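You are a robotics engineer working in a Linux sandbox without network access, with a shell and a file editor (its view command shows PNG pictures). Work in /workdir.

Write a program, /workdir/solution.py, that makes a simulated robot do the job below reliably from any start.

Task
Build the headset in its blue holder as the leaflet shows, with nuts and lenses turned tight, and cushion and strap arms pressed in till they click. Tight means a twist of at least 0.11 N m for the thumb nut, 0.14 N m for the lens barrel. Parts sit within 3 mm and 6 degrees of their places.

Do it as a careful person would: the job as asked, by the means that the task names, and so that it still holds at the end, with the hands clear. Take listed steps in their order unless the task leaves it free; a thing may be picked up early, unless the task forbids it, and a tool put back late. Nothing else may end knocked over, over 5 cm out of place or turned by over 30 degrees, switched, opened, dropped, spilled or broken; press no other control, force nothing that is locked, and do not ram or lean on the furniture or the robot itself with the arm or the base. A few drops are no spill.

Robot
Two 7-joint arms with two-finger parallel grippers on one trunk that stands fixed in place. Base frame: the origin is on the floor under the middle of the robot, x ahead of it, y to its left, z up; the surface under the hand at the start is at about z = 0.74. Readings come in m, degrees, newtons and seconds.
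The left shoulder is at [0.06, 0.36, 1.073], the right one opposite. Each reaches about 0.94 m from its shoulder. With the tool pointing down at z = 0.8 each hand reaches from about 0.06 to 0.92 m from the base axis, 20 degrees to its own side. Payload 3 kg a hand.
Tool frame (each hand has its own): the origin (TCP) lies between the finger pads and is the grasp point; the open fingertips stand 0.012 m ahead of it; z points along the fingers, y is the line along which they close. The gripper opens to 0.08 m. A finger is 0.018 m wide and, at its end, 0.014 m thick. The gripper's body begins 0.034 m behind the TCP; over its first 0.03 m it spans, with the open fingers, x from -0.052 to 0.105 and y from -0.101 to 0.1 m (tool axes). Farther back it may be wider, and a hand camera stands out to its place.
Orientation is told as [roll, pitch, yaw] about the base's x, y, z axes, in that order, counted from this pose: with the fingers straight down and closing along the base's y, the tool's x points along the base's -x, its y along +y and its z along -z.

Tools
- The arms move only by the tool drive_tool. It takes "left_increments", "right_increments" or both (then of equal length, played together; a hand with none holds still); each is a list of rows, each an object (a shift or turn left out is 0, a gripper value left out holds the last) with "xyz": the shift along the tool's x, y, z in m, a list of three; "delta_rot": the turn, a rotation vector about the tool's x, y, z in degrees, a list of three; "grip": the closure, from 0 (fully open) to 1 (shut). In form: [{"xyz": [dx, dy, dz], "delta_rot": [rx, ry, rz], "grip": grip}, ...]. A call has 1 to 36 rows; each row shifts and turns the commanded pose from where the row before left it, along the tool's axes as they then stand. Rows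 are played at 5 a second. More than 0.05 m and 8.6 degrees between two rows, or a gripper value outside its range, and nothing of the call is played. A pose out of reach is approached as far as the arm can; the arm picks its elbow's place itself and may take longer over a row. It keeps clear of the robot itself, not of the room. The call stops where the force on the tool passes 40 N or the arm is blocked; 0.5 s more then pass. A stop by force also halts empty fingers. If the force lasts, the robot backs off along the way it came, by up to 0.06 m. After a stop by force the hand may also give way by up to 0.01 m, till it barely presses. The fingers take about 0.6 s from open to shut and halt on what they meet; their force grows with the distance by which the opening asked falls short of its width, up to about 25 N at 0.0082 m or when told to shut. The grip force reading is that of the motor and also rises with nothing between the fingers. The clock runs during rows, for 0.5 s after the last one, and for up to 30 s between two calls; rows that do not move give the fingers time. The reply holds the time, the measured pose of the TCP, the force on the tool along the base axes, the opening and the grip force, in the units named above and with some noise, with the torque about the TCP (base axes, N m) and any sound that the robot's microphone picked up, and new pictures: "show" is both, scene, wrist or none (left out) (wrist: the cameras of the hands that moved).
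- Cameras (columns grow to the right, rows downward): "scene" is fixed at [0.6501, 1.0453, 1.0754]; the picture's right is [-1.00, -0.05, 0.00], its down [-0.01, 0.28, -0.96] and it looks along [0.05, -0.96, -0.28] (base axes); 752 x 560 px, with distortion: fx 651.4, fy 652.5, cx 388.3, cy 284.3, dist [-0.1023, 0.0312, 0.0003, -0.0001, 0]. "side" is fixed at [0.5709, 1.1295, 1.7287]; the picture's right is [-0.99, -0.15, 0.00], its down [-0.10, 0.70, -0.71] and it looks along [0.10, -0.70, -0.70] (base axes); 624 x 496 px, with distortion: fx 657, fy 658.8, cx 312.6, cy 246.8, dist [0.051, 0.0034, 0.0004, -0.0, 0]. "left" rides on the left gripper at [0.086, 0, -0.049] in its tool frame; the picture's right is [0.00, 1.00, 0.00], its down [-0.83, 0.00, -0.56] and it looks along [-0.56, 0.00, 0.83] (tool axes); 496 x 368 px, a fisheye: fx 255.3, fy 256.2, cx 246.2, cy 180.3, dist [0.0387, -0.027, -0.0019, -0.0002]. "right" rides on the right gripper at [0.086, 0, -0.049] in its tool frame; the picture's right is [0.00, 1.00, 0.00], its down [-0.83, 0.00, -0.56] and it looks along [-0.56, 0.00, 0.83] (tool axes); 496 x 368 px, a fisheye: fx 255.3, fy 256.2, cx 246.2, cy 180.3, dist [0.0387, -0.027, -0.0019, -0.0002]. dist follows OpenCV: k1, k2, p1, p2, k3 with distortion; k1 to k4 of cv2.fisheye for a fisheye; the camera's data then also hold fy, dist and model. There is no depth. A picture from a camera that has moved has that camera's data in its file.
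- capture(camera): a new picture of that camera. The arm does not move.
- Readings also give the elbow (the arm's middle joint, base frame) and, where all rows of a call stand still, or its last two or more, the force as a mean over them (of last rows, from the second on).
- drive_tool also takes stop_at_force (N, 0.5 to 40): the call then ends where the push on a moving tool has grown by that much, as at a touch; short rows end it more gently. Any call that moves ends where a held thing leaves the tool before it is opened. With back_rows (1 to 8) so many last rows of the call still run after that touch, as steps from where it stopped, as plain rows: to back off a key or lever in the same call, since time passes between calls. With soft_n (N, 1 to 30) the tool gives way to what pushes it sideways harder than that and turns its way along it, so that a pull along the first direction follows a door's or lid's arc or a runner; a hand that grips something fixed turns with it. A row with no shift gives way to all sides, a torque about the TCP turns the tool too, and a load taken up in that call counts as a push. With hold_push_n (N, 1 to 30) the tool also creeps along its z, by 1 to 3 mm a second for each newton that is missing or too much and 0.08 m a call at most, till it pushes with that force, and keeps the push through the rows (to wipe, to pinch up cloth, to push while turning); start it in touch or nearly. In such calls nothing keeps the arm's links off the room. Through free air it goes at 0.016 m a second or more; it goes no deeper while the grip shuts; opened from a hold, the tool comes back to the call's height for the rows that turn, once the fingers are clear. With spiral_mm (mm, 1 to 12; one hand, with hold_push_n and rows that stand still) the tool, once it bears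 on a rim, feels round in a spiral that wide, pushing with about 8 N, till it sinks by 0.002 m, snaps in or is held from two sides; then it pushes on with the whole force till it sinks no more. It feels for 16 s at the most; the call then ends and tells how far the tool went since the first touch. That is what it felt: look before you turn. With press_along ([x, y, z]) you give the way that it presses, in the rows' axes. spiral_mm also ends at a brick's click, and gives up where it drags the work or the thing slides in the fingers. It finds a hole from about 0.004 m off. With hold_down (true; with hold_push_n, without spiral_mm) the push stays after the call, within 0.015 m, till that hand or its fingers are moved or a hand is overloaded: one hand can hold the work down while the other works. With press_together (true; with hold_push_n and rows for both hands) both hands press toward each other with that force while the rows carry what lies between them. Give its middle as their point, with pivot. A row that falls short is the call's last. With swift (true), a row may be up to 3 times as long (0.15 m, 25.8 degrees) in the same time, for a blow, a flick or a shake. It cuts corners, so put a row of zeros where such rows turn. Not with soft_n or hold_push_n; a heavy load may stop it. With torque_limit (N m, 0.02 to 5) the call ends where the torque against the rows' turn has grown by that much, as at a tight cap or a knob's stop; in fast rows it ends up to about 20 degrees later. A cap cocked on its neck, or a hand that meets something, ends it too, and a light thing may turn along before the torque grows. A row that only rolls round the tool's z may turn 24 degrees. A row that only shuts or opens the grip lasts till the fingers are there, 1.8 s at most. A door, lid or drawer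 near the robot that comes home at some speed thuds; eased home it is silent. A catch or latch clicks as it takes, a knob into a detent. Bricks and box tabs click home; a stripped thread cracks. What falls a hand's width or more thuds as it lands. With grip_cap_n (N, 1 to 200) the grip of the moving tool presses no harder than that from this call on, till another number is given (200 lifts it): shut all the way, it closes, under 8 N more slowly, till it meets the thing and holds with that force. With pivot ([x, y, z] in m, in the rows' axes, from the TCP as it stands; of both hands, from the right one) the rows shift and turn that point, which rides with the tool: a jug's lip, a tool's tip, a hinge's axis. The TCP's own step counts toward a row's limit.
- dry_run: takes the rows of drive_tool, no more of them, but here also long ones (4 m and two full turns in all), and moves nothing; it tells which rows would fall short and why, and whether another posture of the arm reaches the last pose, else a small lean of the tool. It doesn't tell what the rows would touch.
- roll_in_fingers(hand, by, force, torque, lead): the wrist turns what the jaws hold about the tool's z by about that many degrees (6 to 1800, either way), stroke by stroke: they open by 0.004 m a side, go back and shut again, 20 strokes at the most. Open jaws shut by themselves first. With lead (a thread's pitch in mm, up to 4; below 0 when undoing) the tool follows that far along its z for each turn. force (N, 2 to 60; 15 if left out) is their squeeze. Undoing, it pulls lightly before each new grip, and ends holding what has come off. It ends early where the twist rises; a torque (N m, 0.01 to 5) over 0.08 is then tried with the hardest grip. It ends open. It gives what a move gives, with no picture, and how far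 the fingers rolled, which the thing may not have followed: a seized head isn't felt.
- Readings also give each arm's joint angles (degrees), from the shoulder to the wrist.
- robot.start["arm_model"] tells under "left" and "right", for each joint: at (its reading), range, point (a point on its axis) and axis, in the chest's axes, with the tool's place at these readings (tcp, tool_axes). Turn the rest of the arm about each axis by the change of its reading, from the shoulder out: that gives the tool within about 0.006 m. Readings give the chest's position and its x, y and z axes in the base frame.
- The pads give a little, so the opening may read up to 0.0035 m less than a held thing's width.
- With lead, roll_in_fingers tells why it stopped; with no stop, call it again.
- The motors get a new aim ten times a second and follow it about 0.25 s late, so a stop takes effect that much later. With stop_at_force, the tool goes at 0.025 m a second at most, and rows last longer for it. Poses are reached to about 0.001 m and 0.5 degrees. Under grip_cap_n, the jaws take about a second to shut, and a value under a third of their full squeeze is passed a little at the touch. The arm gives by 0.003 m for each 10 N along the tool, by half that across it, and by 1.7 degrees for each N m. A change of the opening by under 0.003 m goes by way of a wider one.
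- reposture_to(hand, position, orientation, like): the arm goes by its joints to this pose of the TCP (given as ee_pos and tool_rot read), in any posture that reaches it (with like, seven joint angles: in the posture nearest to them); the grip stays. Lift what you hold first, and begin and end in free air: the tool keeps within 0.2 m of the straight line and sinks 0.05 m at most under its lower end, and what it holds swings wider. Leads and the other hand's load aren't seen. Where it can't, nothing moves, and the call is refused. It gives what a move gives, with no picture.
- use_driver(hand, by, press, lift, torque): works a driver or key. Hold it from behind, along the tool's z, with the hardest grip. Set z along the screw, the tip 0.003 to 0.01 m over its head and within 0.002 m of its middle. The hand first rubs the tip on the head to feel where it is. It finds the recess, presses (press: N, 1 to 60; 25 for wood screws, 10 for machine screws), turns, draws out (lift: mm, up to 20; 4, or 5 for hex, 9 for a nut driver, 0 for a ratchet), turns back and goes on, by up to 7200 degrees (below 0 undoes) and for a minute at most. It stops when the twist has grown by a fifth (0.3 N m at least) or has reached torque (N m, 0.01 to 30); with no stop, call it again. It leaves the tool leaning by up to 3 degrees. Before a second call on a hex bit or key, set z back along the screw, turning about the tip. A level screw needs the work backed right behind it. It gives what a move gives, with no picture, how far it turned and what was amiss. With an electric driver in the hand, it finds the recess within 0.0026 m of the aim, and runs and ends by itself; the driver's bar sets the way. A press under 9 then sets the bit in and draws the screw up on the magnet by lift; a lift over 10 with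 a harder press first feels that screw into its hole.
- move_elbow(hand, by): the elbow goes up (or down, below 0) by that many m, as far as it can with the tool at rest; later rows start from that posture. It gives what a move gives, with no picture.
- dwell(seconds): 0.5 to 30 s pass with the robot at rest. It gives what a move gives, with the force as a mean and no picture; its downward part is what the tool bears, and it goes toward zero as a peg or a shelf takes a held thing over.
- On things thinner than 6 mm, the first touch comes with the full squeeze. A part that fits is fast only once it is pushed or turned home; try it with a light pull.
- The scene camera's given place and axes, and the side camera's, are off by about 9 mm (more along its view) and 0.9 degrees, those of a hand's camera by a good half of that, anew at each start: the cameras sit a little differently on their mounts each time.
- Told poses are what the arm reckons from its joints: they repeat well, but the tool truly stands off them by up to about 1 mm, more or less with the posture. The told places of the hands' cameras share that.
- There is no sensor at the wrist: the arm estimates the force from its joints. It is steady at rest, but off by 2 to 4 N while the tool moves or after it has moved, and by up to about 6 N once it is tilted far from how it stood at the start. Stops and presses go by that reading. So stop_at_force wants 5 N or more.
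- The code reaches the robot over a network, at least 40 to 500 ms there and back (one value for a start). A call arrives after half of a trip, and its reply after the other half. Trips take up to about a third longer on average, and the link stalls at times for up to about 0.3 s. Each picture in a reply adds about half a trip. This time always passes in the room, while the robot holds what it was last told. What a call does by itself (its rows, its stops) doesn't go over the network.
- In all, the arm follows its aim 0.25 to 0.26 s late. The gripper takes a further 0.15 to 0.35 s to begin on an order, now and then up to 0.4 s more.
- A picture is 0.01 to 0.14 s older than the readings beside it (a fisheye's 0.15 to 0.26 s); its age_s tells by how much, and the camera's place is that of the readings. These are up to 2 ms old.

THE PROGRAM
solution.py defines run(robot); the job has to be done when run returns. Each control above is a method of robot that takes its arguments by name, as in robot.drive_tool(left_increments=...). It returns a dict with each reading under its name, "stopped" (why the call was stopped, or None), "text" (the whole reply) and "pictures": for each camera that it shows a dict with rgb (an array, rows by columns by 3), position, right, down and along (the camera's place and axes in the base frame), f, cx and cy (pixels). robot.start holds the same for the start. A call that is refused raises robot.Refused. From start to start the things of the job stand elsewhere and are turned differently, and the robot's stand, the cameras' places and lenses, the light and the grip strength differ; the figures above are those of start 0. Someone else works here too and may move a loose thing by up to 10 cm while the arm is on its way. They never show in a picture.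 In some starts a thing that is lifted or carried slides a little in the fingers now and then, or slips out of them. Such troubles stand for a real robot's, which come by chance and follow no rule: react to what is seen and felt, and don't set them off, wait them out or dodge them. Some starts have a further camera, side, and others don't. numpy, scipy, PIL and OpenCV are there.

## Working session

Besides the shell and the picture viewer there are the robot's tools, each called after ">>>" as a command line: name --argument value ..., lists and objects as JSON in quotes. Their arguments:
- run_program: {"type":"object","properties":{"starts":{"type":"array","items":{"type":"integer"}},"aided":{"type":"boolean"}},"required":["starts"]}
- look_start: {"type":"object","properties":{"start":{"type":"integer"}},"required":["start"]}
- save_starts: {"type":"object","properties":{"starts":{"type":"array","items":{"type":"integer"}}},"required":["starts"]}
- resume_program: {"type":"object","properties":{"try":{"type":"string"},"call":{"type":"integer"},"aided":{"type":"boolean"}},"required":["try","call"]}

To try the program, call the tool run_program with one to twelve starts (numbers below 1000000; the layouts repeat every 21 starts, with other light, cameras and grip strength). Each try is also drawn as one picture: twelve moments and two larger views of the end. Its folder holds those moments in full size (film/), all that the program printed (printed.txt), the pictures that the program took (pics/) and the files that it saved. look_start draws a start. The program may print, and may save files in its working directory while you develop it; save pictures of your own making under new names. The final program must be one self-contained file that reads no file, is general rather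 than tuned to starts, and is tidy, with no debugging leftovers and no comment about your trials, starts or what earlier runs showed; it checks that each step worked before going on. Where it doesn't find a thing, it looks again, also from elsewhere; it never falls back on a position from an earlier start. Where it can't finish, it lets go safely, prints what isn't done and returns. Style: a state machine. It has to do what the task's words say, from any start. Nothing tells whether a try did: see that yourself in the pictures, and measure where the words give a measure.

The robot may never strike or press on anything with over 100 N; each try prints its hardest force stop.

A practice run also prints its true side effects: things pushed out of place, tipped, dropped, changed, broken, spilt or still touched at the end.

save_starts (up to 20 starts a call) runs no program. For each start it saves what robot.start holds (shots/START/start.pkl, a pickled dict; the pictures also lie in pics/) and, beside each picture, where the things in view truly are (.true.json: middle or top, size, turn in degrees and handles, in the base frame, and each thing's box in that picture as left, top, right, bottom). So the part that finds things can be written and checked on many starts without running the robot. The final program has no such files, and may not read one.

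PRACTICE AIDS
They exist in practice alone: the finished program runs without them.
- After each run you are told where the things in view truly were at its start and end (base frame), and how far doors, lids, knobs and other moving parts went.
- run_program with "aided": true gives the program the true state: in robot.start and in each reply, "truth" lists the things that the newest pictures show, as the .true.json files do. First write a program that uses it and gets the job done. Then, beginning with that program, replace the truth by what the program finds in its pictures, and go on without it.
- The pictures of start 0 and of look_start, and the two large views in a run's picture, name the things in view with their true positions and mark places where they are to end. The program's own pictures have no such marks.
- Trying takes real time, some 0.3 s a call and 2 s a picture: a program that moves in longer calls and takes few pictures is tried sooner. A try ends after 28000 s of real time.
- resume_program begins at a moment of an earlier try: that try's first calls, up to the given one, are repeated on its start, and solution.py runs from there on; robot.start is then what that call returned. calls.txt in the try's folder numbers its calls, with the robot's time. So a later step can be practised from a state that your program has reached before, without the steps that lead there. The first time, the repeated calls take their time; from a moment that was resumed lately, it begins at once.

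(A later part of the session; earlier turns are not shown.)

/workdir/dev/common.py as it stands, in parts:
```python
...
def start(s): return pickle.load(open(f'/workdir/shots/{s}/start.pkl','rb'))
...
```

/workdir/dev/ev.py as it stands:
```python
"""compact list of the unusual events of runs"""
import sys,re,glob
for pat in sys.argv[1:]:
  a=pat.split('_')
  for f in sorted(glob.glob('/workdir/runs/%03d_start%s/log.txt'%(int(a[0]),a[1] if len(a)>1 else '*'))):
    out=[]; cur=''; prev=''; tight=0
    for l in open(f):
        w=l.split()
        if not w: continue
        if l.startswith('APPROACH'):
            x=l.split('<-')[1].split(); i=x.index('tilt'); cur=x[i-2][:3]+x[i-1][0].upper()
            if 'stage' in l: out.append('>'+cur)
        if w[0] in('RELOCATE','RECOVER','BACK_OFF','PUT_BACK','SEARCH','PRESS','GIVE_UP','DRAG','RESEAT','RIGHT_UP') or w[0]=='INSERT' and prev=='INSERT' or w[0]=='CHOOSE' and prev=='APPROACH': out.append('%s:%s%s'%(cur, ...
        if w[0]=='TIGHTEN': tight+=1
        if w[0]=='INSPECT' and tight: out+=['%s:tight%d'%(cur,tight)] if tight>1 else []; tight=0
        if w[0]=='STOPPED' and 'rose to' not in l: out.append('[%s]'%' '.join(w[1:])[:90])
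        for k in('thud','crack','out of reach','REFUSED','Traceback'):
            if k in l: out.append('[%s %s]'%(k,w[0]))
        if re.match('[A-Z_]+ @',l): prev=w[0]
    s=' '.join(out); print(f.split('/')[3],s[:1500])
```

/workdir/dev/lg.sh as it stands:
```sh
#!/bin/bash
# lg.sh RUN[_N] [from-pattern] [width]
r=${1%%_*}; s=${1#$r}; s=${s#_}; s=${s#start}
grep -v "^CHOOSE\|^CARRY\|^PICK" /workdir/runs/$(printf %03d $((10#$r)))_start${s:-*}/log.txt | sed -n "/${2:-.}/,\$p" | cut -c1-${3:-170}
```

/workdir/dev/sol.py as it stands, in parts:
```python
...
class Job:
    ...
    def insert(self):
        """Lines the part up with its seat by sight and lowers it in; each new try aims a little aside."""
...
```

>>> run_program --starts '[45,48,50,51,52,55]'

```text
start 45: the program ran to its end; ended at 954 s after 417 calls; force stops 0; side effects: none; picture: runs/031_start45/film.png
truly, at the start (base frame, m): main board middle [0.76, 0.235, 0.746], turned -107.0 degrees; flat battery middle [0.625, 0.071, 0.745], turned -50.0 degrees; cooling fan middle [0.605, 0.178, 0.745], turned -91.0 degrees; screen carrier middle [0.879, 0.068, 0.749], turned 91.0 degrees; visor housing middle [0.862, -0.34, 0.757], turned -91.0 degrees; camera module middle [0.673, 0.253, 0.748], turned 91.0 degrees; eye screen middle [0.59, 0.324, 0.745], turned 97.0 degrees; camera module middle [0.643, 0.323, 0.748], turned -155.0 degrees; eye screen middle [0.897, 0.267, 0.745], turned -108.0 degrees; thumb nut middle [0.771, -0.454, 0.748], turned -144.0 degrees; lens barrel middle [0.593, -0.189, 0.751], turned 76.0 degrees; strap arm middle [0.573, -0.081, 0.745], turned 79.0 degrees; thumb nut middle [0.627, -0.562, 0.748], turned -114.0 degrees; lens barrel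 middle [0.723, -0.513, 0.751], turned 66.0 degrees; strap arm middle [0.655, -0.06, 0.745], turned -97.0 degrees; face cushion middle [0.7, -0.284, 0.767], turned -95.0 degrees
truly, at the end (base frame, m): main board middle [0.767, -0.05, 0.762], turned -90.0 degrees; flat battery middle [0.767, -0.012, 0.763], turned -90.0 degrees; cooling fan middle [0.767, -0.09, 0.763], turned -180.0 degrees; screen carrier middle [0.767, -0.05, 0.767], turned -90.0 degrees; visor housing middle [0.761, -0.05, 0.779], turned -90.0 degrees; camera module middle [0.727, -0.096, 0.76], turned 89.0 degrees; eye screen middle [0.768, -0.018, 0.778], turned 90.0 degrees; camera module middle [0.726, -0.002, 0.76], turned 0.0 degrees; eye screen middle [0.768, -0.082, 0.778], turned 0.0 degrees; thumb nut middle [0.761, -0.123, 0.796], turned -86.0 degrees; lens barrel middle [0.768, -0.018, 0.797], turned 137.0 degrees; strap arm middle [0.76, 0.05, 0.833], turned -90.0 degrees; thumb nut middle [0.76, 0.023, 0.796], turned 127.0 degrees; lens barrel middle [0.768, -0.082, 0.797], turned 112.0 degrees; strap arm middle [0.762, -0.149, 0.833], turned 90.0 degrees; face cushion middle [0.761, -0.05, 0.818], turned -89.0 degrees
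The headset is built.
done ['right strap arm'] calls 417 real 971

start 48: the program ran to its end; ended at 941 s after 395 calls; force stops 0; side effects: none; picture: runs/031_start48/film.png
truly, at the start (base frame, m): main board middle [0.751, 0.325, 0.746], turned -87.0 degrees; flat battery middle [0.738, 0.502, 0.745], turned 138.0 degrees; cooling fan middle [0.605, 0.411, 0.745], turned 136.0 degrees; screen carrier middle [0.841, 0.291, 0.749], turned -80.0 degrees; visor housing middle [0.837, -0.296, 0.757], turned -101.0 degrees; camera module middle [0.654, 0.231, 0.748], turned 157.0 degrees; eye screen middle [0.59, 0.328, 0.745], turned 7.0 degrees; camera module middle [0.852, 0.425, 0.748], turned -45.0 degrees; eye screen middle [0.583, 0.173, 0.745], turned 152.0 degrees; thumb nut middle [0.585, -0.382, 0.748], turned -146.0 degrees; lens barrel middle [0.642, -0.098, 0.751], turned -100.0 degrees; strap arm middle [0.586, 0.039, 0.745], turned 87.0 degrees; thumb nut middle [0.557, -0.282, 0.748], turned -123.0 degrees; lens barrel middle [0.567, -0.226, 0.751], turned -94.0 degrees; strap arm middle [0.646, 0.098, 0.745], turned -89.0 degrees; face cushion middle [0.69, -0.24, 0.767], turned -85.0 degrees
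truly, at the end (base frame, m): main board middle [0.767, 0.049, 0.762], turned -89.0 degrees; flat battery middle [0.766, 0.087, 0.763], turned 91.0 degrees; cooling fan middle [0.767, 0.01, 0.763], turned 1.0 degrees; screen carrier middle [0.767, 0.049, 0.767], turned -89.0 degrees; visor housing middle [0.76, 0.049, 0.779], turned -89.0 degrees; camera module middle [0.727, 0.095, 0.76], turned -90.0 degrees; eye screen middle [0.768, 0.08, 0.778], turned 1.0 degrees; camera module middle [0.727, 0.002, 0.76], turned -89.0 degrees; eye screen middle [0.769, 0.018, 0.778], turned 91.0 degrees; thumb nut middle [0.76, 0.122, 0.796], turned 65.0 degrees; lens barrel middle [0.767, 0.081, 0.797], turned -23.0 degrees; strap arm middle [0.759, 0.149, 0.833], turned -90.0 degrees; thumb nut middle [0.761, -0.024, 0.796], turned -115.0 degrees; lens barrel middle [0.768, 0.017, 0.797], turned 133.0 degrees; strap arm middle [0.761, -0.05, 0.833], turned 91.0 degrees; face cushion middle [0.76, 0.049, 0.818], turned -89.0 degrees
The headset is built.
done ['right strap arm'] calls 395 real 1034

start 50: the program ran to its end; ended at 975 s after 416 calls; force stops 0; side effects: none; picture: runs/031_start50/film.png
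truly, at the start (base frame, m): main board middle [0.739, 0.405, 0.746], turned -81.0 degrees; flat battery middle [0.78, 0.274, 0.745], turned -129.0 degrees; cooling fan middle [0.623, 0.485, 0.745], turned -20.0 degrees; screen carrier middle [0.939, 0.378, 0.749], turned 96.0 degrees; visor housing middle [0.851, -0.192, 0.757], turned 99.0 degrees; camera module middle [0.641, 0.182, 0.748], turned -94.0 degrees; eye screen middle [0.574, 0.308, 0.745], turned -180.0 degrees; camera module middle [0.578, 0.209, 0.748], turned -177.0 degrees; eye screen middle [0.657, 0.313, 0.745], turned -81.0 degrees; thumb nut middle [0.597, -0.285, 0.748], turned 103.0 degrees; lens barrel middle [0.558, -0.048, 0.751], turned 112.0 degrees; strap arm middle [0.549, 0.092, 0.745], turned 95.0 degrees; thumb nut middle [0.574, -0.179, 0.748], turned -83.0 degrees; lens barrel middle [0.714, -0.056, 0.751], turned 126.0 degrees; strap arm middle [0.628, 0.077, 0.745], turned -88.0 degrees; face cushion middle [0.711, -0.204, 0.767], turned -89.0 degrees
truly, at the end (base frame, m): main board middle [0.766, 0.101, 0.762], turned -89.0 degrees; flat battery middle [0.766, 0.14, 0.763], turned -89.0 degrees; cooling fan middle [0.767, 0.062, 0.763], turned -179.0 degrees; screen carrier middle [0.767, 0.101, 0.767], turned -89.0 degrees; visor housing middle [0.76, 0.1, 0.779], turned -89.0 degrees; camera module middle [0.726, 0.147, 0.76], turned -179.0 degrees; eye screen middle [0.768, 0.069, 0.778], turned -89.0 degrees; camera module middle [0.727, 0.053, 0.76], turned 91.0 degrees; eye screen middle [0.767, 0.133, 0.778], turned -89.0 degrees; thumb nut middle [0.761, 0.027, 0.796], turned -25.0 degrees; lens barrel middle [0.767, 0.132, 0.797], turned -8.0 degrees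; strap arm middle [0.759, 0.199, 0.833], turned -89.0 degrees; thumb nut middle [0.76, 0.173, 0.796], turned 140.0 degrees; lens barrel middle [0.768, 0.068, 0.797], turned -53.0 degrees; strap arm middle [0.762, 0.0, 0.833], turned 91.0 degrees; face cushion middle [0.76, 0.1, 0.818], turned -89.0 degrees
The headset is built.
done ['right strap arm'] calls 416 real 1039

start 51: the program ran to its end; ended at 898 s after 382 calls; force stops 0; side effects: none; picture: runs/031_start51/film.png
truly, at the start (base frame, m): main board middle [0.663, 0.23, 0.746], turned 89.0 degrees; flat battery middle [0.725, 0.433, 0.745], turned 58.0 degrees; cooling fan middle [0.577, 0.225, 0.745], turned 89.0 degrees; screen carrier middle [0.825, 0.311, 0.749], turned 27.0 degrees; visor housing middle [0.845, -0.216, 0.757], turned 108.0 degrees; camera module middle [0.547, 0.486, 0.748], turned -65.0 degrees; eye screen middle [0.889, 0.198, 0.745], turned 179.0 degrees; camera module middle [0.762, 0.181, 0.748], turned 114.0 degrees; eye screen middle [0.619, 0.422, 0.745], turned -89.0 degrees; thumb nut middle [0.683, -0.058, 0.748], turned -117.0 degrees; lens barrel middle [0.586, -0.391, 0.751], turned 94.0 degrees; strap arm middle [0.599, 0.049, 0.745], turned 92.0 degrees; thumb nut middle [0.551, -0.066, 0.748], turned 37.0 degrees; lens barrel middle [0.582, -0.213, 0.751], turned 151.0 degrees; strap arm middle [0.654, 0.047, 0.745], turned -94.0 degrees; face cushion middle [0.682, -0.233, 0.767], turned -90.0 degrees
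truly, at the end (base frame, m): main board middle [0.767, 0.05, 0.762], turned -90.0 degrees; flat battery middle [0.767, 0.089, 0.763], turned 90.0 degrees; cooling fan middle [0.767, 0.011, 0.763], turned 90.0 degrees; screen carrier middle [0.767, 0.05, 0.767], turned -90.0 degrees; visor housing middle [0.761, 0.05, 0.779], turned -90.0 degrees; camera module middle [0.727, 0.097, 0.76], turned -90.0 degrees; eye screen middle [0.769, 0.018, 0.778], turned 90.0 degrees; camera module middle [0.727, 0.003, 0.76], turned -3.0 degrees; eye screen middle [0.768, 0.082, 0.778], turned 90.0 degrees; thumb nut middle [0.761, -0.023, 0.796], turned -117.0 degrees; lens barrel middle [0.768, 0.018, 0.797], turned -39.0 degrees; strap arm middle [0.761, 0.15, 0.833], turned -90.0 degrees; thumb nut middle [0.761, 0.123, 0.796], turned -101.0 degrees; lens barrel middle [0.768, 0.082, 0.797], turned 30.0 degrees; strap arm middle [0.742, -0.108, 0.745], turned 127.0 degrees; face cushion middle [0.761, 0.05, 0.818], turned -90.0 degrees
Giving up: no hand can take the strap arm.
Not fitted: right strap arm.
done ['left strap arm'] calls 382 real 994

start 52: the program ran to its end; ended at 791 s after 367 calls; force stops 0; side effects: none; picture: runs/031_start52/film.png
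truly, at the start (base frame, m): main board middle [0.778, 0.155, 0.746], turned 80.0 degrees; flat battery middle [0.57, 0.148, 0.745], turned -77.0 degrees; cooling fan middle [0.652, 0.27, 0.745], turned 164.0 degrees; screen carrier middle [0.879, 0.313, 0.749], turned 171.0 degrees; visor housing middle [0.907, -0.366, 0.757], turned 173.0 degrees; camera module middle [0.548, -0.02, 0.748], turned -125.0 degrees; eye screen middle [0.717, 0.439, 0.745], turned -128.0 degrees; camera module middle [0.73, 0.312, 0.748], turned -27.0 degrees; eye screen middle [0.57, 0.238, 0.745], turned 80.0 degrees; thumb nut middle [0.722, -0.213, 0.748], turned 5.0 degrees; lens barrel middle [0.82, -0.246, 0.751], turned -72.0 degrees; strap arm middle [0.588, -0.079, 0.745], turned 90.0 degrees; thumb nut middle [0.535, -0.301, 0.748], turned 86.0 degrees; lens barrel middle [0.623, -0.289, 0.751], turned -63.0 degrees; strap arm middle [0.64, -0.025, 0.745], turned -88.0 degrees; face cushion middle [0.657, -0.439, 0.767], turned 45.0 degrees
truly, at the end (base frame, m): main board middle [0.766, -0.051, 0.762], turned -90.0 degrees; flat battery middle [0.766, -0.012, 0.763], turned -90.0 degrees; cooling fan middle [0.766, -0.09, 0.763], turned 0.0 degrees; screen carrier middle [0.766, -0.05, 0.767], turned -90.0 degrees; visor housing middle [0.759, -0.052, 0.779], turned -90.0 degrees; camera module middle [0.726, -0.004, 0.76], turned -90.0 degrees; eye screen middle [0.766, -0.082, 0.778], turned 90.0 degrees; camera module middle [0.726, -0.098, 0.76], turned 90.0 degrees; eye screen middle [0.767, -0.018, 0.778], turned 90.0 degrees; thumb nut middle [0.57, 0.029, 0.748], turned 7.0 degrees; lens barrel middle [0.82, -0.246, 0.751], turned -72.0 degrees; strap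 arm middle [0.588, -0.079, 0.745], turned 90.0 degrees; thumb nut middle [0.535, -0.301, 0.748], turned 86.0 degrees; lens barrel middle [0.623, -0.289, 0.751], turned -63.0 degrees; strap arm middle [0.61, -0.21, 0.745], turned 180.0 degrees; face cushion middle [0.657, -0.439, 0.767], turned 45.0 degrees
Giving up: too many tries to reach the left thumb nut.
Not fitted: left thumb nut, right thumb nut, left lens barrel, right lens barrel, face cushion, left strap arm, right strap arm.
done ['visor housing'] calls 367 real 734

start 55: the program ran to its end; ended at 990 s after 421 calls; force stops 0; side effects: none; picture: runs/031_start55/film.png
truly, at the start (base frame, m): main board middle [0.771, 0.353, 0.746], turned -82.0 degrees; flat battery middle [0.647, 0.173, 0.745], turned -153.0 degrees; cooling fan middle [0.673, 0.426, 0.745], turned 166.0 degrees; screen carrier middle [0.878, 0.303, 0.749], turned 98.0 degrees; visor housing middle [0.896, -0.307, 0.757], turned 162.0 degrees; camera module middle [0.627, 0.366, 0.748], turned 172.0 degrees; eye screen middle [0.591, 0.248, 0.745], turned 74.0 degrees; camera module middle [0.557, 0.415, 0.748], turned 101.0 degrees; eye screen middle [0.682, 0.247, 0.745], turned -60.0 degrees; thumb nut middle [0.588, -0.138, 0.748], turned 87.0 degrees; lens barrel middle [0.576, -0.07, 0.751], turned 46.0 degrees; strap arm middle [0.562, 0.065, 0.745], turned 97.0 degrees; thumb nut middle [0.589, -0.407, 0.748], turned 169.0 degrees; lens barrel middle [0.54, -0.236, 0.751], turned 139.0 degrees; strap arm middle [0.667, -0.057, 0.745], turned -104.0 degrees; face cushion middle [0.687, -0.237, 0.767], turned 79.0 degrees
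truly, at the end (base frame, m): main board middle [0.767, 0.049, 0.762], turned -90.0 degrees; flat battery middle [0.767, 0.089, 0.763], turned -90.0 degrees; cooling fan middle [0.767, 0.011, 0.763], turned 0.0 degrees; screen carrier middle [0.766, 0.049, 0.767], turned -90.0 degrees; visor housing middle [0.76, 0.05, 0.779], turned -89.0 degrees; camera module middle [0.727, 0.003, 0.76], turned 0.0 degrees; eye screen middle [0.768, 0.082, 0.778], turned 0.0 degrees; camera module middle [0.727, 0.096, 0.76], turned 90.0 degrees; eye screen middle [0.767, 0.018, 0.778], turned 0.0 degrees; thumb nut middle [0.76, 0.122, 0.796], turned -36.0 degrees; lens barrel middle [0.767, 0.082, 0.797], turned -74.0 degrees; strap arm middle [0.759, 0.149, 0.833], turned -89.0 degrees; thumb nut middle [0.761, -0.024, 0.796], turned -139.0 degrees; lens barrel middle [0.768, 0.018, 0.797], turned -11.0 degrees; strap arm middle [0.761, -0.05, 0.833], turned 91.0 degrees; face cushion middle [0.76, 0.05, 0.818], turned -89.0 degrees
The headset is built.
done ['right strap arm'] calls 421 real 1190
```

```bash
cd /workdir; python3 dev/ev.py 31; for s in 45 48 50 51 52 55; do echo $s snaps $(grep -c "snap" runs/031_start$s/log.txt) torque $(grep -c "rose to the torque" runs/031_start$s/log.txt); done; dev/lg.sh 31_51 "APPROACH.*left strap" 200 | tail -60
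```

```text
031_start45 >armR >carL [out of reach #173] scrL:back_off@173 scrL:put_back@174 scrR:relocate@182 >scrL >nutR cusR:press@371
031_start48 >armR modL:relocate@52 >carL >nutR cusR:press@349
031_start50 >armR >carL >houR >nutR nutL:tight2 [out of reach #353] cusR:back_off@353 cusR:put_back@354
031_start51 >armR >houR >barR [stopped in row 22 (right hand): the held thing left the tool; the commanded pose is now th] armR:recover@376 armR:relocate@377 armR:give_up@379
031_start52 >armR >fanL >carL >scrL >houR >nutR [out of reach #281] nutL:back_off@281 nutL:put_back@282 [out of reach #294] nutL:back_off@294 nutL:put_back@295 [out of reach #307] nutL:back_off@307 nutL:put_back@308 [out of reach #320] nutL:back_off@320 nutL:put_back@321 [out of reach #333] nutL:back_off@333 nutL:put_back@334 [out of reach #346] nutL:back_off@346 nutL:put_back@347 [out of reach #359] nutL:back_off@359 nutL:give_up@359
031_start55 >carL >houR nutL:tight7 cusR:press@351 >armL >armL
45 snaps 3 torque 8
48 snaps 3 torque 8
50 snaps 3 torque 8
51 snaps 2 torque 8
52 snaps 0 torque 0
55 snaps 3 torque 8
APPROACH @349 left strap arm <- strap arm left tilt 45 final cost 2.2 open 38.5 [598.7 47.0 92.1]
  #350 833s R 19r  [400.4 -470.7 1010.0] [0.2 -0.1 0.0] w23.5 F [1.5 0.5 -0.3] Tz 0.06 q7 -8 
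  #351 839s L 24r  [596.7 89.0 800.9] [0.0 45.1 91.9] w38.9 F [0.8 -1.6 2.0] Tz -0.42 q7 44 
     fit p352 strap arm sup 0.52 n131 [0.35 -0.80 -0.07 0.00 0.00 0.29]
     fit p352 strap arm sup 0.53 n131 [0.36 -0.80 -0.07 0.00 0.00 0.29]
  #353 840s L 3r  [597.8 89.7 778.4] [0.0 45.1 92.4] w38.9 F [1.2 -0.2 2.5] Tz -0.35 q7 43 
  #354 842s L 7r saf=8.0 [597.2 89.9 756.5] [0.0 45.1 92.4] w38.9 F [2.0 -0.7 1.8] Tz -0.38 q7 42 
  #355 844s L 2r  [597.8 89.0 756.7] [0.2 44.8 92.5] w24.2 F [0.1 -0.3 2.0] Tz -0.29 q7 42 
     fit p356 strap arm sup 0.47 n109 [-0.43 -0.17 -0.02 0.00 -0.00 0.10]
  #357 851s L 31r  [671.1 160.7 929.2] pg[-0.23 -90.00 55.63 -0.29 0.10 0.22] w24.2 F [2.3 -0.4 -0.6] Tz -0.50 q7 -128 
     fit p358 strap arm sup 0.33 n109 [-0.03 0.14 0.22 -0.01 -0.16 0.02]
     fit p358 strap arm sup 0.40 n109 [0.29 0.01 0.91 0.06 -0.75 0.01]
     fit p358 strap arm sup 0.43 n109 [1.17 -0.03 0.91 0.07 -0.26 0.02]
     fit p358 visor housing sup 0.37 n638 [-0.92 -0.35 -0.28 0.00 -0.01 0.15]
  #359 853s L 7r  [760.3 161.5 955.8] pg[0.21 -0.10 83.21 -0.09 -0.15 -0.08] w24.2 F [-0.8 0.1 1.2] Tz -0.16 q7 -118 
  #360 856s L 11r saf=12.0 [760.8 162.2 907.0] pg[-0.49 0.40 34.41 -0.09 -0.15 -0.08] w24.2 F [2.4 -0.5 1.3] Tz -0.55 q7 -121 
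INSERT @360
     fit p361 strap arm sup 0.52 n109 [0.06 0.07 -0.05 0.06 -0.06 0.02]
     fit p361 strap arm sup 0.51 n109 [-0.17 0.10 0.06 0.02 1.57 0.04]
     fit p361 strap arm sup 0.42 n109 [-2.95 -0.13 4.58 -0.30 3.74 0.02]
     fit p361 visor housing sup 0.39 n290 [-0.45 0.47 -0.01 -0.00 -0.01 0.11]
  #362 858s L 2r  [761.0 162.9 899.2] pg[-1.00 0.70 26.43 0.18 0.29 0.24] w24.2 F [1.5 -0.7 1.8] Tz -0.43 q7 -121 
  #363 862s L 16r saf=8.0 [760.7 161.8 873.1] pg[0.39 0.25 0.45 0.04 -0.11 0.10] w24.2 F [0.1 -1.2 2.1] Tz -0.23 q7 -122 heard: snap | STOP 16 force
     fit p364 strap arm sup 0.57 n88 [-0.02 0.02 -0.00 -0.05 0.04 0.00]
     fit p364 strap arm sup 0.62 n88 [0.16 -0.02 -0.13 0.03 -1.22 -0.02]
     fit p364 strap arm sup 0.44 n110 [-0.50 0.05 6.39 -0.06 0.16 0.02]
     fit p364 visor housing sup 0.30 n163 [-0.65 0.17 -0.08 -0.00 -0.01 0.03]
CLICK @364
  #365 863s L 2r  [760.8 161.8 873.1] pg[0.27 0.34 0.40 -0.01 0.02 0.10] w24.2 F [-0.3 -0.2 0.7] Tz -0.19 q7 -122 
  #366 864s L 2r  [760.8 161.8 873.1] [0.1 -44.4 -89.7] w34.2 F [-0.3 -0.1 2.1] Tz -0.15 q7 -122 
INSPECT @366
  #367 866s L 4r  [760.7 161.3 913.9] [0.1 -44.4 -89.7] w34.2 F [-0.1 -0.1 0.5] Tz -0.49 q7 -120 
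     fit p368 visor housing sup 0.30 n277 [0.38 0.25 0.12 -0.00 0.00 0.01]
     fit p368 strap arm sup 0.63 n112 [1.33 0.36 0.00 -0.01 0.05 0.09]
     fit p368 strap arm sup 0.65 n121 [0.81 0.41 -1.65 -0.06 -2.10 -0.03]
APPROACH @368 right strap arm <- strap arm right tilt 45 final cost 0.6 open 38.5 [770.0 -349.7 -90.0]
  #369 871s L 20r  [399.6 469.5 1010.0] [0.1 0.0 0.2] w34.2 F [-1.5 -0.4 -0.7] Tz -0.17 q7 -67 
  #370 876s R 23r  [771.0 -372.2 801.9] [0.0 45.2 -90.1] w38.5 F [0.1 0.1 1.4] Tz 0.23 q7 49 
     fit p371 strap arm sup 0.70 n131 [-0.61 -0.20 -0.12 0.00 -0.00 -0.08]
  #372 878s R 3r  [770.1 -371.1 779.2] [0.0 45.2 -90.1] w38.5 F [0.8 0.8 1.6] Tz 0.14 q7 48 
  #373 880s R 7r saf=8.0 [770.0 -371.8 757.0] [0.0 45.2 -90.1] w38.5 F [0.7 0.3 2.7] Tz 0.30 q7 48 
  #374 881s R 2r  [770.1 -371.7 757.1] [0.0 45.2 -90.1] w24.1 F [0.6 0.2 2.2] Tz 0.27 q7 48 
     fit p375 strap arm sup 0.59 n94 [0.97 0.43 -0.04 -0.00 -0.01 -0.11]
  #376 887s R 29r  [700.2 -150.1 870.1] pg[89.10 -63.63 17.86 -37.29 0.10 -37.76] w0.0 F [0.5 1.3 2.8] Tz 0.32 q7 -69 STOP 22: the held thing left the tool cmd=meas
      STOPPED stopped in row 22 (right hand): the held thing left the tool; the commanded pose is now the measured one
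RECOVER @376
  #377 888s R 3r  [700.7 -152.2 899.4] [38.3 -25.0 28.0] w0.0 F [1.3 0.4 1.8] Tz 0.20 q7 -67 
RELOCATE @377
  #378 891s R 10r  [691.6 -139.8 896.4] [0.0 15.2 36.4] w79.5 F [-0.2 -0.3 0.3] Tz 0.15 q7 -20 
     seen p379 strap arm [(0.52, '[740 -110 2]')]
Giving up: no hand can take the strap arm.
GIVE_UP @379
  #380 893s R 2r  [691.6 -139.7 896.5] [0.0 15.2 36.4] w38.7 F [0.0 -0.1 0.6] Tz 0.17 q7 -20 
FINISH @380
  #381 894s L 3r  [399.8 469.3 1009.9] [0.0 0.0 0.2] w34.2 F [0.5 0.8 0.3] Tz -0.16 q7 -67 
  #382 898s R 16r  [399.6 -470.4 1009.2] [-0.1 0.1 -0.1] w38.7 F [0.9 0.3 0.4] Tz 0.09 q7 -1 
Not fitted: right strap arm.
```

```bash
cd /workdir; dev/lg.sh 31_52 "APPROACH.*left thumb" 220 | head -90
```

```text
APPROACH @261 left thumb nut <- thumb nut right tilt 0 stage cost 0.3 open 30 [723.1 -212.3 0.0]
  #262 578s R 10r  [722.1 -211.9 807.0] [-0.2 -0.4 29.8] w30.2 F [0.0 -0.1 -0.4] Tz 0.03 q7 -14 
     fit p263 thumb nut sup 0.73 n72 [-1.52 -1.05 -0.07 0.00 -0.00 0.00]
  #264 580s R 3r  [721.1 -212.9 783.3] [-0.1 0.1 29.8] w30.2 F [-0.8 -0.7 0.2] Tz 0.14 q7 -13 
  #265 583s R 7r saf=8.0 [721.9 -213.0 761.2] [-0.1 0.1 29.8] w30.2 F [-1.0 -0.6 -0.7] Tz 0.18 q7 -13 
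  #266 584s R 2r  [721.9 -213.1 761.3] [-0.1 0.1 29.8] w14.2 F [-0.3 -0.3 -0.2] Tz 0.16 q7 -13 
     fit p267 thumb nut sup 0.78 n45 [-0.22 0.04 -0.02 0.00 -0.00 -0.00]
SET_DOWN @267
  #268 588s R 12r  [629.2 30.1 781.6] pg[0.09 -1.30 20.28 0.00 0.00 0.00] w14.2 F [-1.1 0.5 -1.0] Tz 0.09 q7 9 
  #269 589s R 2r saf=12.0 [630.4 29.7 779.6] pg[0.50 -0.10 18.28 0.00 0.00 0.00] w14.2 F [-0.6 0.6 -0.6] Tz 0.08 q7 9 
  #270 592s R 8r saf=8.0 [630.2 30.1 761.2] pg[0.10 -0.30 -0.12 0.00 0.00 0.00] w14.2 F [-0.7 -1.5 -0.5] Tz 0.07 q7 9 
  #271 593s R 2r  [630.2 30.1 761.2] pg[0.10 -0.30 -0.12 0.00 0.00 0.00] w14.2 F [-0.3 -1.6 -0.7] Tz 0.07 q7 9 
  #272 595s R 2r  [630.2 30.1 761.2] [-0.1 0.1 29.8] w26.2 F [-0.8 -1.6 -0.7] Tz 0.06 q7 9 
  #273 596s R 4r  [630.1 30.6 806.0] [-0.1 0.1 29.8] w26.2 F [-0.3 0.9 -1.0] Tz 0.03 q7 9 
APPROACH @273 left thumb nut <- thumb nut left tilt 0 final cost 0.3 open 30 [629.7 29.9 0.0]
  #274 603s R 22r  [400.6 -470.2 1009.7] [0.1 -0.1 0.1] w26.2 F [-1.4 -0.4 0.4] Tz 0.08 q7 -12 
  #275 608s L 21r  [627.2 28.3 807.4] [-0.1 0.2 -0.2] w29.8 F [-0.3 -0.1 0.1] Tz 0.09 q7 63 
     fit p276 thumb nut sup 0.66 n70 [-0.76 0.01 -0.06 -0.00 0.00 0.00]
  #277 610s L 3r  [628.1 29.8 784.4] [-0.1 0.2 -0.2] w29.8 F [-1.0 0.6 0.0] Tz 0.08 q7 64 
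  #278 612s L 7r saf=8.0 [628.6 29.8 762.2] [-0.1 0.2 -0.2] w29.8 F [0.4 0.7 0.8] Tz 0.03 q7 65 
  #279 614s L 2r  [628.6 29.7 762.2] [-0.1 0.2 -0.2] w14.9 F [0.2 0.6 0.6] Tz 0.05 q7 65 
     fit p280 thumb nut sup 0.71 n50 [-0.41 -0.17 -0.03 0.00 -0.00 0.00]
  #281 618s L 19r  [719.8 26.3 830.9] pg[-3.91 -40.01 21.17 0.00 -0.00 28.03] w14.9 F [0.7 2.6 -0.4] Tz 0.06 q7 -6 left hand out of reach, approached as far as the arm can: row 15 (row 15: joint 1 at its end (1 is at the
BACK_OFF @281
  #282 620s L 4r  [719.4 25.8 871.6] pg[-3.38 -40.39 61.87 0.02 -0.10 27.53] w14.9 F [2.0 0.4 1.0] Tz -0.12 q7 -7 
PUT_BACK @282
SET_DOWN @282
  #283 623s L 10r  [569.8 29.8 780.4] pg[0.16 -0.31 18.17 -0.10 0.00 -0.40] w14.9 F [-0.2 -0.2 -0.3] Tz 0.01 q7 74 
  #284 626s L 8r saf=8.0 [569.9 29.2 762.1] pg[0.76 -0.21 -0.13 -0.10 0.00 0.10] w14.9 F [0.1 1.2 1.9] Tz 0.07 q7 75 
  #285 627s L 2r  [569.9 29.3 762.1] pg[0.66 -0.21 -0.13 -0.10 0.00 0.10] w14.9 F [0.7 1.5 0.2] Tz 0.09 q7 75 
  #286 628s L 2r  [569.9 29.3 762.1] [-0.1 0.3 -0.1] w25.9 F [0.8 1.5 -0.5] Tz 0.12 q7 75 
  #287 630s L 4r  [569.6 29.5 807.5] [-0.2 0.2 -0.1] w25.9 F [1.1 0.5 -0.8] Tz 0.00 q7 75 
APPROACH @287 left thumb nut <- thumb nut left tilt 0 final cost 0.3 open 30 [569.8 29.3 0.1]
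  #288 633s L 7r  [569.5 29.7 806.3] [-0.1 0.1 29.9] w29.9 F [-0.2 1.8 0.8] Tz 0.02 q7 105 
     fit p289 thumb nut sup 0.65 n72 [0.72 -0.56 -0.02 0.00 -0.00 -0.00]
  #290 635s L 3r  [570.5 29.5 782.8] [-0.1 0.1 29.9] w29.9 F [0.1 0.9 0.3] Tz 0.16 q7 105 
  #291 638s L 7r saf=8.0 [570.0 29.3 761.3] [-0.1 0.1 30.4] w29.9 F [-0.3 1.3 0.6] Tz 0.04 q7 106 
  #292 639s L 2r  [570.0 29.3 761.3] [-0.1 0.1 30.4] w14.2 F [0.1 1.5 0.2] Tz 0.04 q7 106 
     fit p293 thumb nut sup 0.70 n46 [-1.35 0.03 -0.07 -0.00 -0.01 -0.00]
  #294 644s L 22r  [716.6 23.2 828.7] pg[-1.74 -43.52 19.83 0.46 0.21 26.93] w14.2 F [0.3 -0.2 0.7] Tz 0.00 q7 -6 left hand out of reach, approached as far as the arm can: row 18 (row 18: joint 1 at its end (1 is at the 
BACK_OFF @294
  #295 646s L 4r  [717.6 22.9 868.7] pg[-1.40 -42.51 59.83 0.49 0.11 27.03] w14.2 F [0.4 0.4 -1.0] Tz -0.11 q7 -6 
PUT_BACK @295
SET_DOWN @295
  #296 650s L 14r  [570.9 31.5 779.9] pg[-0.92 -0.02 18.54 -0.20 -0.24 0.00] w14.2 F [-0.2 1.1 -0.9] Tz 0.08 q7 105 
  #297 652s L 8r saf=8.0 [570.6 30.5 761.3] pg[0.08 -0.32 -0.06 -0.20 -0.24 -0.10] w14.2 F [-1.1 0.7 0.7] Tz 0.07 q7 105 
  #298 654s L 2r  [570.6 30.6 761.3] pg[-0.02 -0.32 -0.06 -0.20 -0.24 -0.10] w14.2 F [-1.3 0.8 0.5] Tz 0.07 q7 105 
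  #299 655s L 2r  [570.6 30.6 761.3] [-0.2 0.4 30.2] w26.2 F [-1.2 0.9 0.2] Tz 0.07 q7 105 
  #300 657s L 4r  [570.8 30.8 807.0] [-0.2 0.4 30.3] w26.2 F [-0.5 -0.9 -1.4] Tz -0.07 q7 105 
APPROACH @300 left thumb nut <- thumb nut left tilt 0 final cost 0.3 open 30 [569.7 30.0 -0.1]
  #301 666s L 35r  [570.7 30.6 807.4] [0.2 -0.2 150.0] w30.2 F [-0.7 1.2 -1.1] Tz 0.21 q7 -135 
     fit p302 thumb nut sup 0.69 n70 [2.47 0.33 -0.10 -0.00 0.00 -0.00]
  #303 668s L 3r  [572.7 31.2 783.2] [0.1 0.2 150.1] w30.2 F [-0.8 -0.3 0.9] Tz 0.04 q7 -135 
  #304 670s L 7r saf=8.0 [572.0 30.8 761.9] [0.1 0.2 150.0] w30.2 F [0.2 1.1 -0.5] Tz -0.02 q7 -135 
  #305 672s L 2r  [572.0 30.8 761.9] [0.1 0.2 149.5] w14.9 F [0.0 1.3 -0.6] Tz 0.01 q7 -136 
     fit p306 thumb nut sup 0.71 n51 [1.08 -0.25 -0.06 0.00 0.01 -0.00]
  #307 676s L 22r  [717.1 24.2 828.8] pg[-3.04 -42.03 19.34 0.02 0.09 -28.17] w14.9 F [-0.6 2.3 -2.3] Tz 0.00 q7 -62 left hand out of reach, approached as far as the arm can: row 18 (row 18: joint 1 at its end (1 is at t
BACK_OFF @307
  #308 678s L 4r  [717.2 24.3 868.7] pg[-3.14 -41.94 59.24 0.02 0.09 -27.67] w14.9 F [1.3 0.7 -0.9] Tz -0.13 q7 -62 
PUT_BACK @308
SET_DOWN @308
  #309 682s L 14r  [568.6 29.7 780.1] pg[1.03 -0.27 18.13 -0.28 -0.07 0.40] w14.9 F [0.7 -0.1 -0.9] Tz 0.03 q7 -135 
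  #310 684s L 8r saf=8.0 [568.9 30.4 761.7] pg[0.34 0.12 -0.26 -0.06 -0.08 0.10] w14.9 F [-1.9 0.0 2.3] Tz 0.12 q7 -135 
  #311 686s L 2r  [569.0 30.6 761.7] pg[0.14 0.22 -0.26 -0.06 -0.08 0.10] w14.9 F [-1.7 0.6 1.2] Tz 0.16 q7 -135 
  #312 688s L 2r  [569.0 30.5 761.7] [0.2 0.2 149.7] w25.9 F [-1.5 0.6 1.0] Tz 0.14 q7 -135 
  #313 689s L 4r  [568.6 30.8 807.0] [0.2 0.2 149.7] w25.9 F [0.7 0.3 -0.3] Tz 0.04 q7 -135 
APPROACH @313 left thumb nut <- thumb nut left tilt 0 final cost 0.3 open 30 [570.2 29.9 0.1]
  #314 692s L 7r  [570.6 29.6 806.7] [0.1 0.1 -179.8] w29.9 F [1.3 0.7 -0.7] Tz 0.04 q7 -105 
     fit p315 thumb nut sup 0.68 n72 [-0.43 0.81 -0.01 -0.00 -0.00 0.00]
  #316 694s L 3r  [569.3 30.8 783.2] [0.1 0.1 -179.9] w29.9 F [-0.9 2.6 -0.7] Tz 0.02 q7 -105 
  #317 697s L 7r saf=8.0 [570.0 31.1 761.0] [0.1 0.1 -179.9] w29.9 F [-2.3 1.1 -1.0] Tz 0.03 q7 -105 
  #318 698s L 2r  [570.1 31.0 761.3] [-0.1 -0.3 -179.9] w14.9 F [-2.8 0.9 -0.5] Tz -0.05 q7 -105 
     fit p319 thumb nut sup 0.72 n52 [0.68 0.27 -0.05 0.00 0.00 -0.00]
  #320 703s L 18r  [718.6 25.4 829.2] pg[-2.62 -41.01 20.40 -0.07 0.21 -19.37] w14.9 F [0.1 0.6 -1.4] Tz -0.01 q7 -54 left hand out of reach, approached as far as the arm can: row 15 (row 15: joint 1 at its end (1 is at 
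BACK_OFF @320
  #321 704s L 4r  [718.8 26.0 868.7] pg[-3.19 -40.83 59.90 -0.08 0.12 -19.47] w14.9 F [0.2 1.8 0.1] Tz -0.09 q7 -54 
PUT_BACK @321
SET_DOWN @321
  #322 708s L 11r  [571.0 29.7 778.8] pg[0.59 0.73 17.50 0.10 0.10 0.10] w14.9 F [1.2 1.0 -2.2] Tz 0.08 q7 -105 
  #323 710s L 8r saf=8.0 [570.7 29.9 761.2] pg[0.39 0.46 -0.10 0.20 0.10 0.10] w14.9 F [-0.4 2.3 2.5] Tz 0.06 q7 -105 
  #324 711s L 2r  [570.6 29.9 761.2] pg[0.39 0.36 -0.10 0.20 0.10 -0.00] w14.9 F [-1.1 1.5 0.6] Tz 0.07 q7 -105 
  #325 713s L 2r  [571.2 29.7 761.2] [-0.2 -0.1 -180.0] w25.9 F [-1.2 1.6 -0.1] Tz 0.06 q7 -105 
  #326 715s L 4r  [572.1 29.4 806.0] [-0.2 -0.1 -179.9] w25.9 F [0.2 0.3 -0.2] Tz -0.12 q7 -105 
APPROACH @326 left thumb nut <- thumb nut left tilt 0 final cost 0.3 open 30 [570.4 29.6 -0.0]
  #327 718s L 7r  [570.8 29.7 806.5] [0.3 -0.2 -150.0] w29.9 F [-1.3 -0.1 -1.3] Tz -0.03 q7 -75 
     fit p328 thumb nut sup 0.72 n72 [-0.05 0.97 -0.06 -0.00 -0.00 0.00]
  #329 720s L 3r  [570.1 30.6 783.4] [0.0 0.2 -150.1] w29.9 F [-0.3 0.5 1.7] Tz -0.04 q7 -75 
  #330 722s L 7r saf=8.0 [570.4 30.8 761.2] [0.0 0.2 -150.1] w29.9 F [-0.3 1.7 0.9] Tz 0.19 q7 -75 
  #331 724s L 2r  [570.4 30.8 761.3] [0.0 0.2 -150.1] w14.1 F [-0.1 1.4 0.9] Tz 0.17 q7 -75 
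     fit p332 thumb nut sup 0.73 n47 [0.88 0.69 -0.07 -0.00 0.00 0.00]
```

```bash
cd /workdir; grep -h "out of reach" runs/0[2-3]*/log.txt | cut -c1-620 | awk '!s[$0]++' | head -14; python3 - <<'E'
import sys; sys.path.insert(0,'/workdir/dev')
import common,json
m=common.start(0)['arm_model']
print(json.dumps(m)[:3000])
E
ls runs/031_start52; head -c 1500 runs/031_start52/calls.txt; ls dev
```

```text
  #348 848s R 14r  [790.3 -16.4 863.1] [-0.1 0.0 71.9] w0.0 F [-0.2 0.4 1.0] Tz 0.02 q7 -43 right hand out of reach, approached as far as the arm can: row 10 (row 10: the arm is stretched; short by 0.005 m and 4.0 degrees)
  #350 850s R 23r saf=8 [790.0 -14.7 858.1] [-0.2 0.1 74.4] w0.0 F [-0.7 -0.8 0.6] Tz -0.14 q7 -46 right hand out of reach, approached as far as the arm can: row 4 (row 4: the arm is stretched; short by 0.003 m and 1.0 degrees)
  #353 855s R 4r  [790.2 -14.3 845.6] [-0.4 0.0 75.4] w0.0 F [-2.1 -0.4 1.0] Tz 0.07 q7 -47 right hand out of reach, approached as far as the arm can: row 1 (row 1: the arm is stretched; short by 0.008 m and 4.0 degrees)
  #173 347s L 18r  [755.9 1.6 827.4] pg[-21.46 -11.16 36.25 -0.37 -0.03 0.39] w42.8 F [-1.0 -1.2 -1.5] Tz -0.24 q7 -43 left hand out of reach, approached as far as the arm can: row 17 (row 17: joint 1 at its end (1 is at the shoulder); short by 0.024 m and 0.0 degrees)
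  #353 845s R 4r  [709.3 14.3 883.2] pg[0.26 -50.55 43.87 -0.01 -0.25 -0.43] w13.5 F [-2.1 1.1 0.1] Tz 0.12 q7 63 right hand out of reach, approached as far as the arm can: row 2 (row 2: joint 1 at its end (1 is at the shoulder); short by 0.023 m and 0.0 degrees)
  #281 618s L 19r  [719.8 26.3 830.9] pg[-3.91 -40.01 21.17 0.00 -0.00 28.03] w14.9 F [0.7 2.6 -0.4] Tz 0.06 q7 -6 left hand out of reach, approached as far as the arm can: row 15 (row 15: joint 1 at its end (1 is at the shoulder); short by 0.01 m and 7.0 degrees)
  #294 644s L 22r  [716.6 23.2 828.7] pg[-1.74 -43.52 19.83 0.46 0.21 26.93] w14.2 F [0.3 -0.2 0.7] Tz 0.00 q7 -6 left hand out of reach, approached as far as the arm can: row 18 (row 18: joint 1 at its end (1 is at the shoulder); short by 0.009 m and 6.0 degrees)
  #307 676s L 22r  [717.1 24.2 828.8] pg[-3.04 -42.03 19.34 0.02 0.09 -28.17] w14.9 F [-0.6 2.3 -2.3] Tz 0.00 q7 -62 left hand out of reach, approached as far as the arm can: row 18 (row 18: joint 1 at its end (1 is at the shoulder); short by 0.011 m and 7.0 degrees)
  #320 703s L 18r  [718.6 25.4 829.2] pg[-2.62 -41.01 20.40 -0.07 0.21 -19.37] w14.9 F [0.1 0.6 -1.4] Tz -0.01 q7 -54 left hand out of reach, approached as far as the arm can: row 15 (row 15: joint 1 at its end (1 is at the shoulder); short by 0.012 m and 5.0 degrees)
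  #333 728s L 14r  [718.5 25.6 828.1] pg[-4.02 -41.18 19.23 -0.21 -0.08 -13.17] w14.1 F [-2.0 1.3 -0.2] Tz 0.05 q7 -47 left hand out of reach, approached as far as the arm can: row 12 (row 12: joint 1 at its end (1 is at the shoulder); short by 0.021 m and 7.0 degrees)
  #346 751s L 11r  [717.1 24.4 828.3] pg[-3.33 -42.66 19.12 -0.20 0.01 -6.47] w14.9 F [-0.4 0.8 0.5] Tz 0.01 q7 -41 left hand out of reach, approached as far as the arm can: row 9 (row 9: joint 1 at its end (1 is at the shoulder); short by 0.011 m and 2.0 degrees)
  #359 774s L 11r  [717.4 23.5 828.1] pg[-0.79 -42.49 19.90 0.00 -0.00 -0.27] w14.9 F [1.8 1.2 -0.9] Tz 0.11 q7 -34 left hand out of reach, approached as far as the arm can: row 9 (row 9: joint 1 at its end (1 is at the shoulder); short by 0.011 m and 0.0 degrees)
{"left": {"at": [4.21, -13.18, 5.35, 143.87, 1.62, 49.3, 8.33], "range": [[-164.0, 164.0], [-99.0, 99.0], [-164.0, 164.0], [6.0, 174.0], [-164.0, 164.0], [-33.0, 179.0], [-209.0, 119.0]], "point": [[0.06, 0.36, 0.0], [0.06, 0.36, 0.0], [-0.0119, 0.3653, 0.3077], [0.0673, 0.3518, 0.3264], [0.4081, 0.2993, 0.1384], [0.4081, 0.2993, 0.1384], [0.4951, 0.2865, 0.0313]], "axis": [[0.0, 0.0, -1.0], [0.0734, 0.9973, 0.0], [0.2274, -0.0167, -0.9736], [0.1636, 0.9863, 0.0213], [-0.7498, 0.1103, 0.6525], [0.1454, 0.9894, -0.0002], [0.0004, 0.0001, 1.0]], "slides": [false, false, false, false, false, false, false], "tcp": [0.4951, 0.2865, -0.0687], "tool_axes": [[-1.0, 0.0006, 0.0004], [0.0006, 1.0, -0.0001], [-0.0004, -0.0001, -1.0]]}, "right": {"at": [22.15, 2.83, 4.49, 116.63, -0.19, 60.56, 26.8], "range": [[-164.0, 164.0], [-99.0, 99.0], [-164.0, 164.0], [6.0, 174.0], [-164.0, 164.0], [-33.0, 179.0], [-209.0, 119.0]], "point": [[0.06, -0.36, 0.0], [0.06, -0.36, 0.0], [0.0745, -0.3541, 0.3156],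 [0.1481, -0.3172, 0.3116], [0.4831, -0.1487, 0.1946], [0.4831, -0.1487, 0.1946], [0.5616, -0.1091, 0.0875]], "axis": [[0.0, 0.0, 1.0], [-0.377, 0.9262, 0.0], [0.0457, 0.0186, 0.9988], [-0.4482, 0.8939, 0.0039], [0.7775, 0.392, -0.4918], [-0.4497, 0.8932, 0.001], [-0.0008, 0.0007, -1.0]], "slides": [false, false, false, false, false, false, false], "tcp": [0.5615, -0.109, -0.0125], "tool_axes": [[-1.0, 0.0013, 0.0008], [0.0013, 1.0, 0.0007], [-0.0008, 0.0007, -1.0]]}}
calls.txt
ck
film
film.png
fits.pkl
log.txt
pics
printed.txt
solution.py
1 4.2 s drive_tool
2 7.0 s drive_tool
3 7.3 s capture
4 10.0 s drive_tool
5 10.3 s capture
6 13.6 s drive_tool
7 13.9 s capture
8 16.7 s drive_tool
9 17.0 s capture
10 20.2 s drive_tool
11 20.6 s capture
12 24.5 s drive_tool
13 24.8 s capture
14 27.7 s drive_tool
15 28.1 s capture
16 33.3 s drive_tool
17 33.6 s capture
18 37.0 s drive_tool
19 37.4 s capture
20 45.8 s drive_tool
21 48.7 s drive_tool
22 49.0 s capture
23 51.6 s drive_tool
24 52.0 s capture
25 55.2 s drive_tool
26 55.5 s capture
27 58.3 s drive_tool
28 58.7 s capture
29 60.7 s drive_tool
30 61.0 s capture
31 64.2 s drive_tool
32 64.5 s capture
33 69.7 s drive_tool
34 70.0 s capture
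35 103.4 s drive_tool
36 103.7 s capture
37 112.0 s drive_tool
38 117.1 s drive_tool
39 117.4 s capture
40 119.1 s drive_tool
41 121.3 s drive_tool
42 122.9 s drive_tool
43 123.3 s capture
44 127.8 s drive_tool
45 129.0 s drive_tool
46 131.5 s drive_tool
47 132.7 s drive_tool
48 134.3 s drive_tool
49 136.0 s drive_tool
50 140.9 s drive_tool
51 149.0 s drive_tool
52 150.2 s drive_tool
53 150.6 s capture
54 152.2 s drive_tool
55 154.4 s drive_tool
56 156.0 s drive_tool
57 156.4 s capture
58 159.8 s drive_tool
59 160.2 s capture
60 161.7 s drive_tool
61 164.6 s drive_tool
62 165.0 s capture
63 166.5 s drive_tool
64 168.1 s drive_tool
65 169.7 s drive_tool
66 170.1 s capture
67 178.6 s drive_tool
68 181.7 s drive_tool
69 182.0 s capture
70 183.7 s drive_tool
71 185.9 s drive_tool
72 187.5 s drive_tool
73 187.8 s capture
74 196.2 s drive_t__pycache__
build.sh
bundle.py
caltest.py
ck.py
col.pkl
common.py
dimfit.py
dv.py
ev.py
fitstats.py
fv.py
harness.py
layouts.pkl
lg.sh
meas.py
mo.py
montage.py
p1.py
p2.py
p3.py
p4.py
p5.py
p6.py
plantest.py
seatcol.py
seatmiss.py
seats.py
show.py
siftcal.py
sol.py
sub.py
t1.py
t10.py
t11.py
t12.py
t13.py
t14.py
t15.py
t16.py
t17.py
t18.py
t19.py
t2.py
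t20.py
t21.py
t22.py
t23.py
t24.py
t25.py
t26.py
t27.py
t28.py
t29.py
t3.py
t4.py
t5.py
t6.py
t7.py
t8.py
t9.py
try.sh
```

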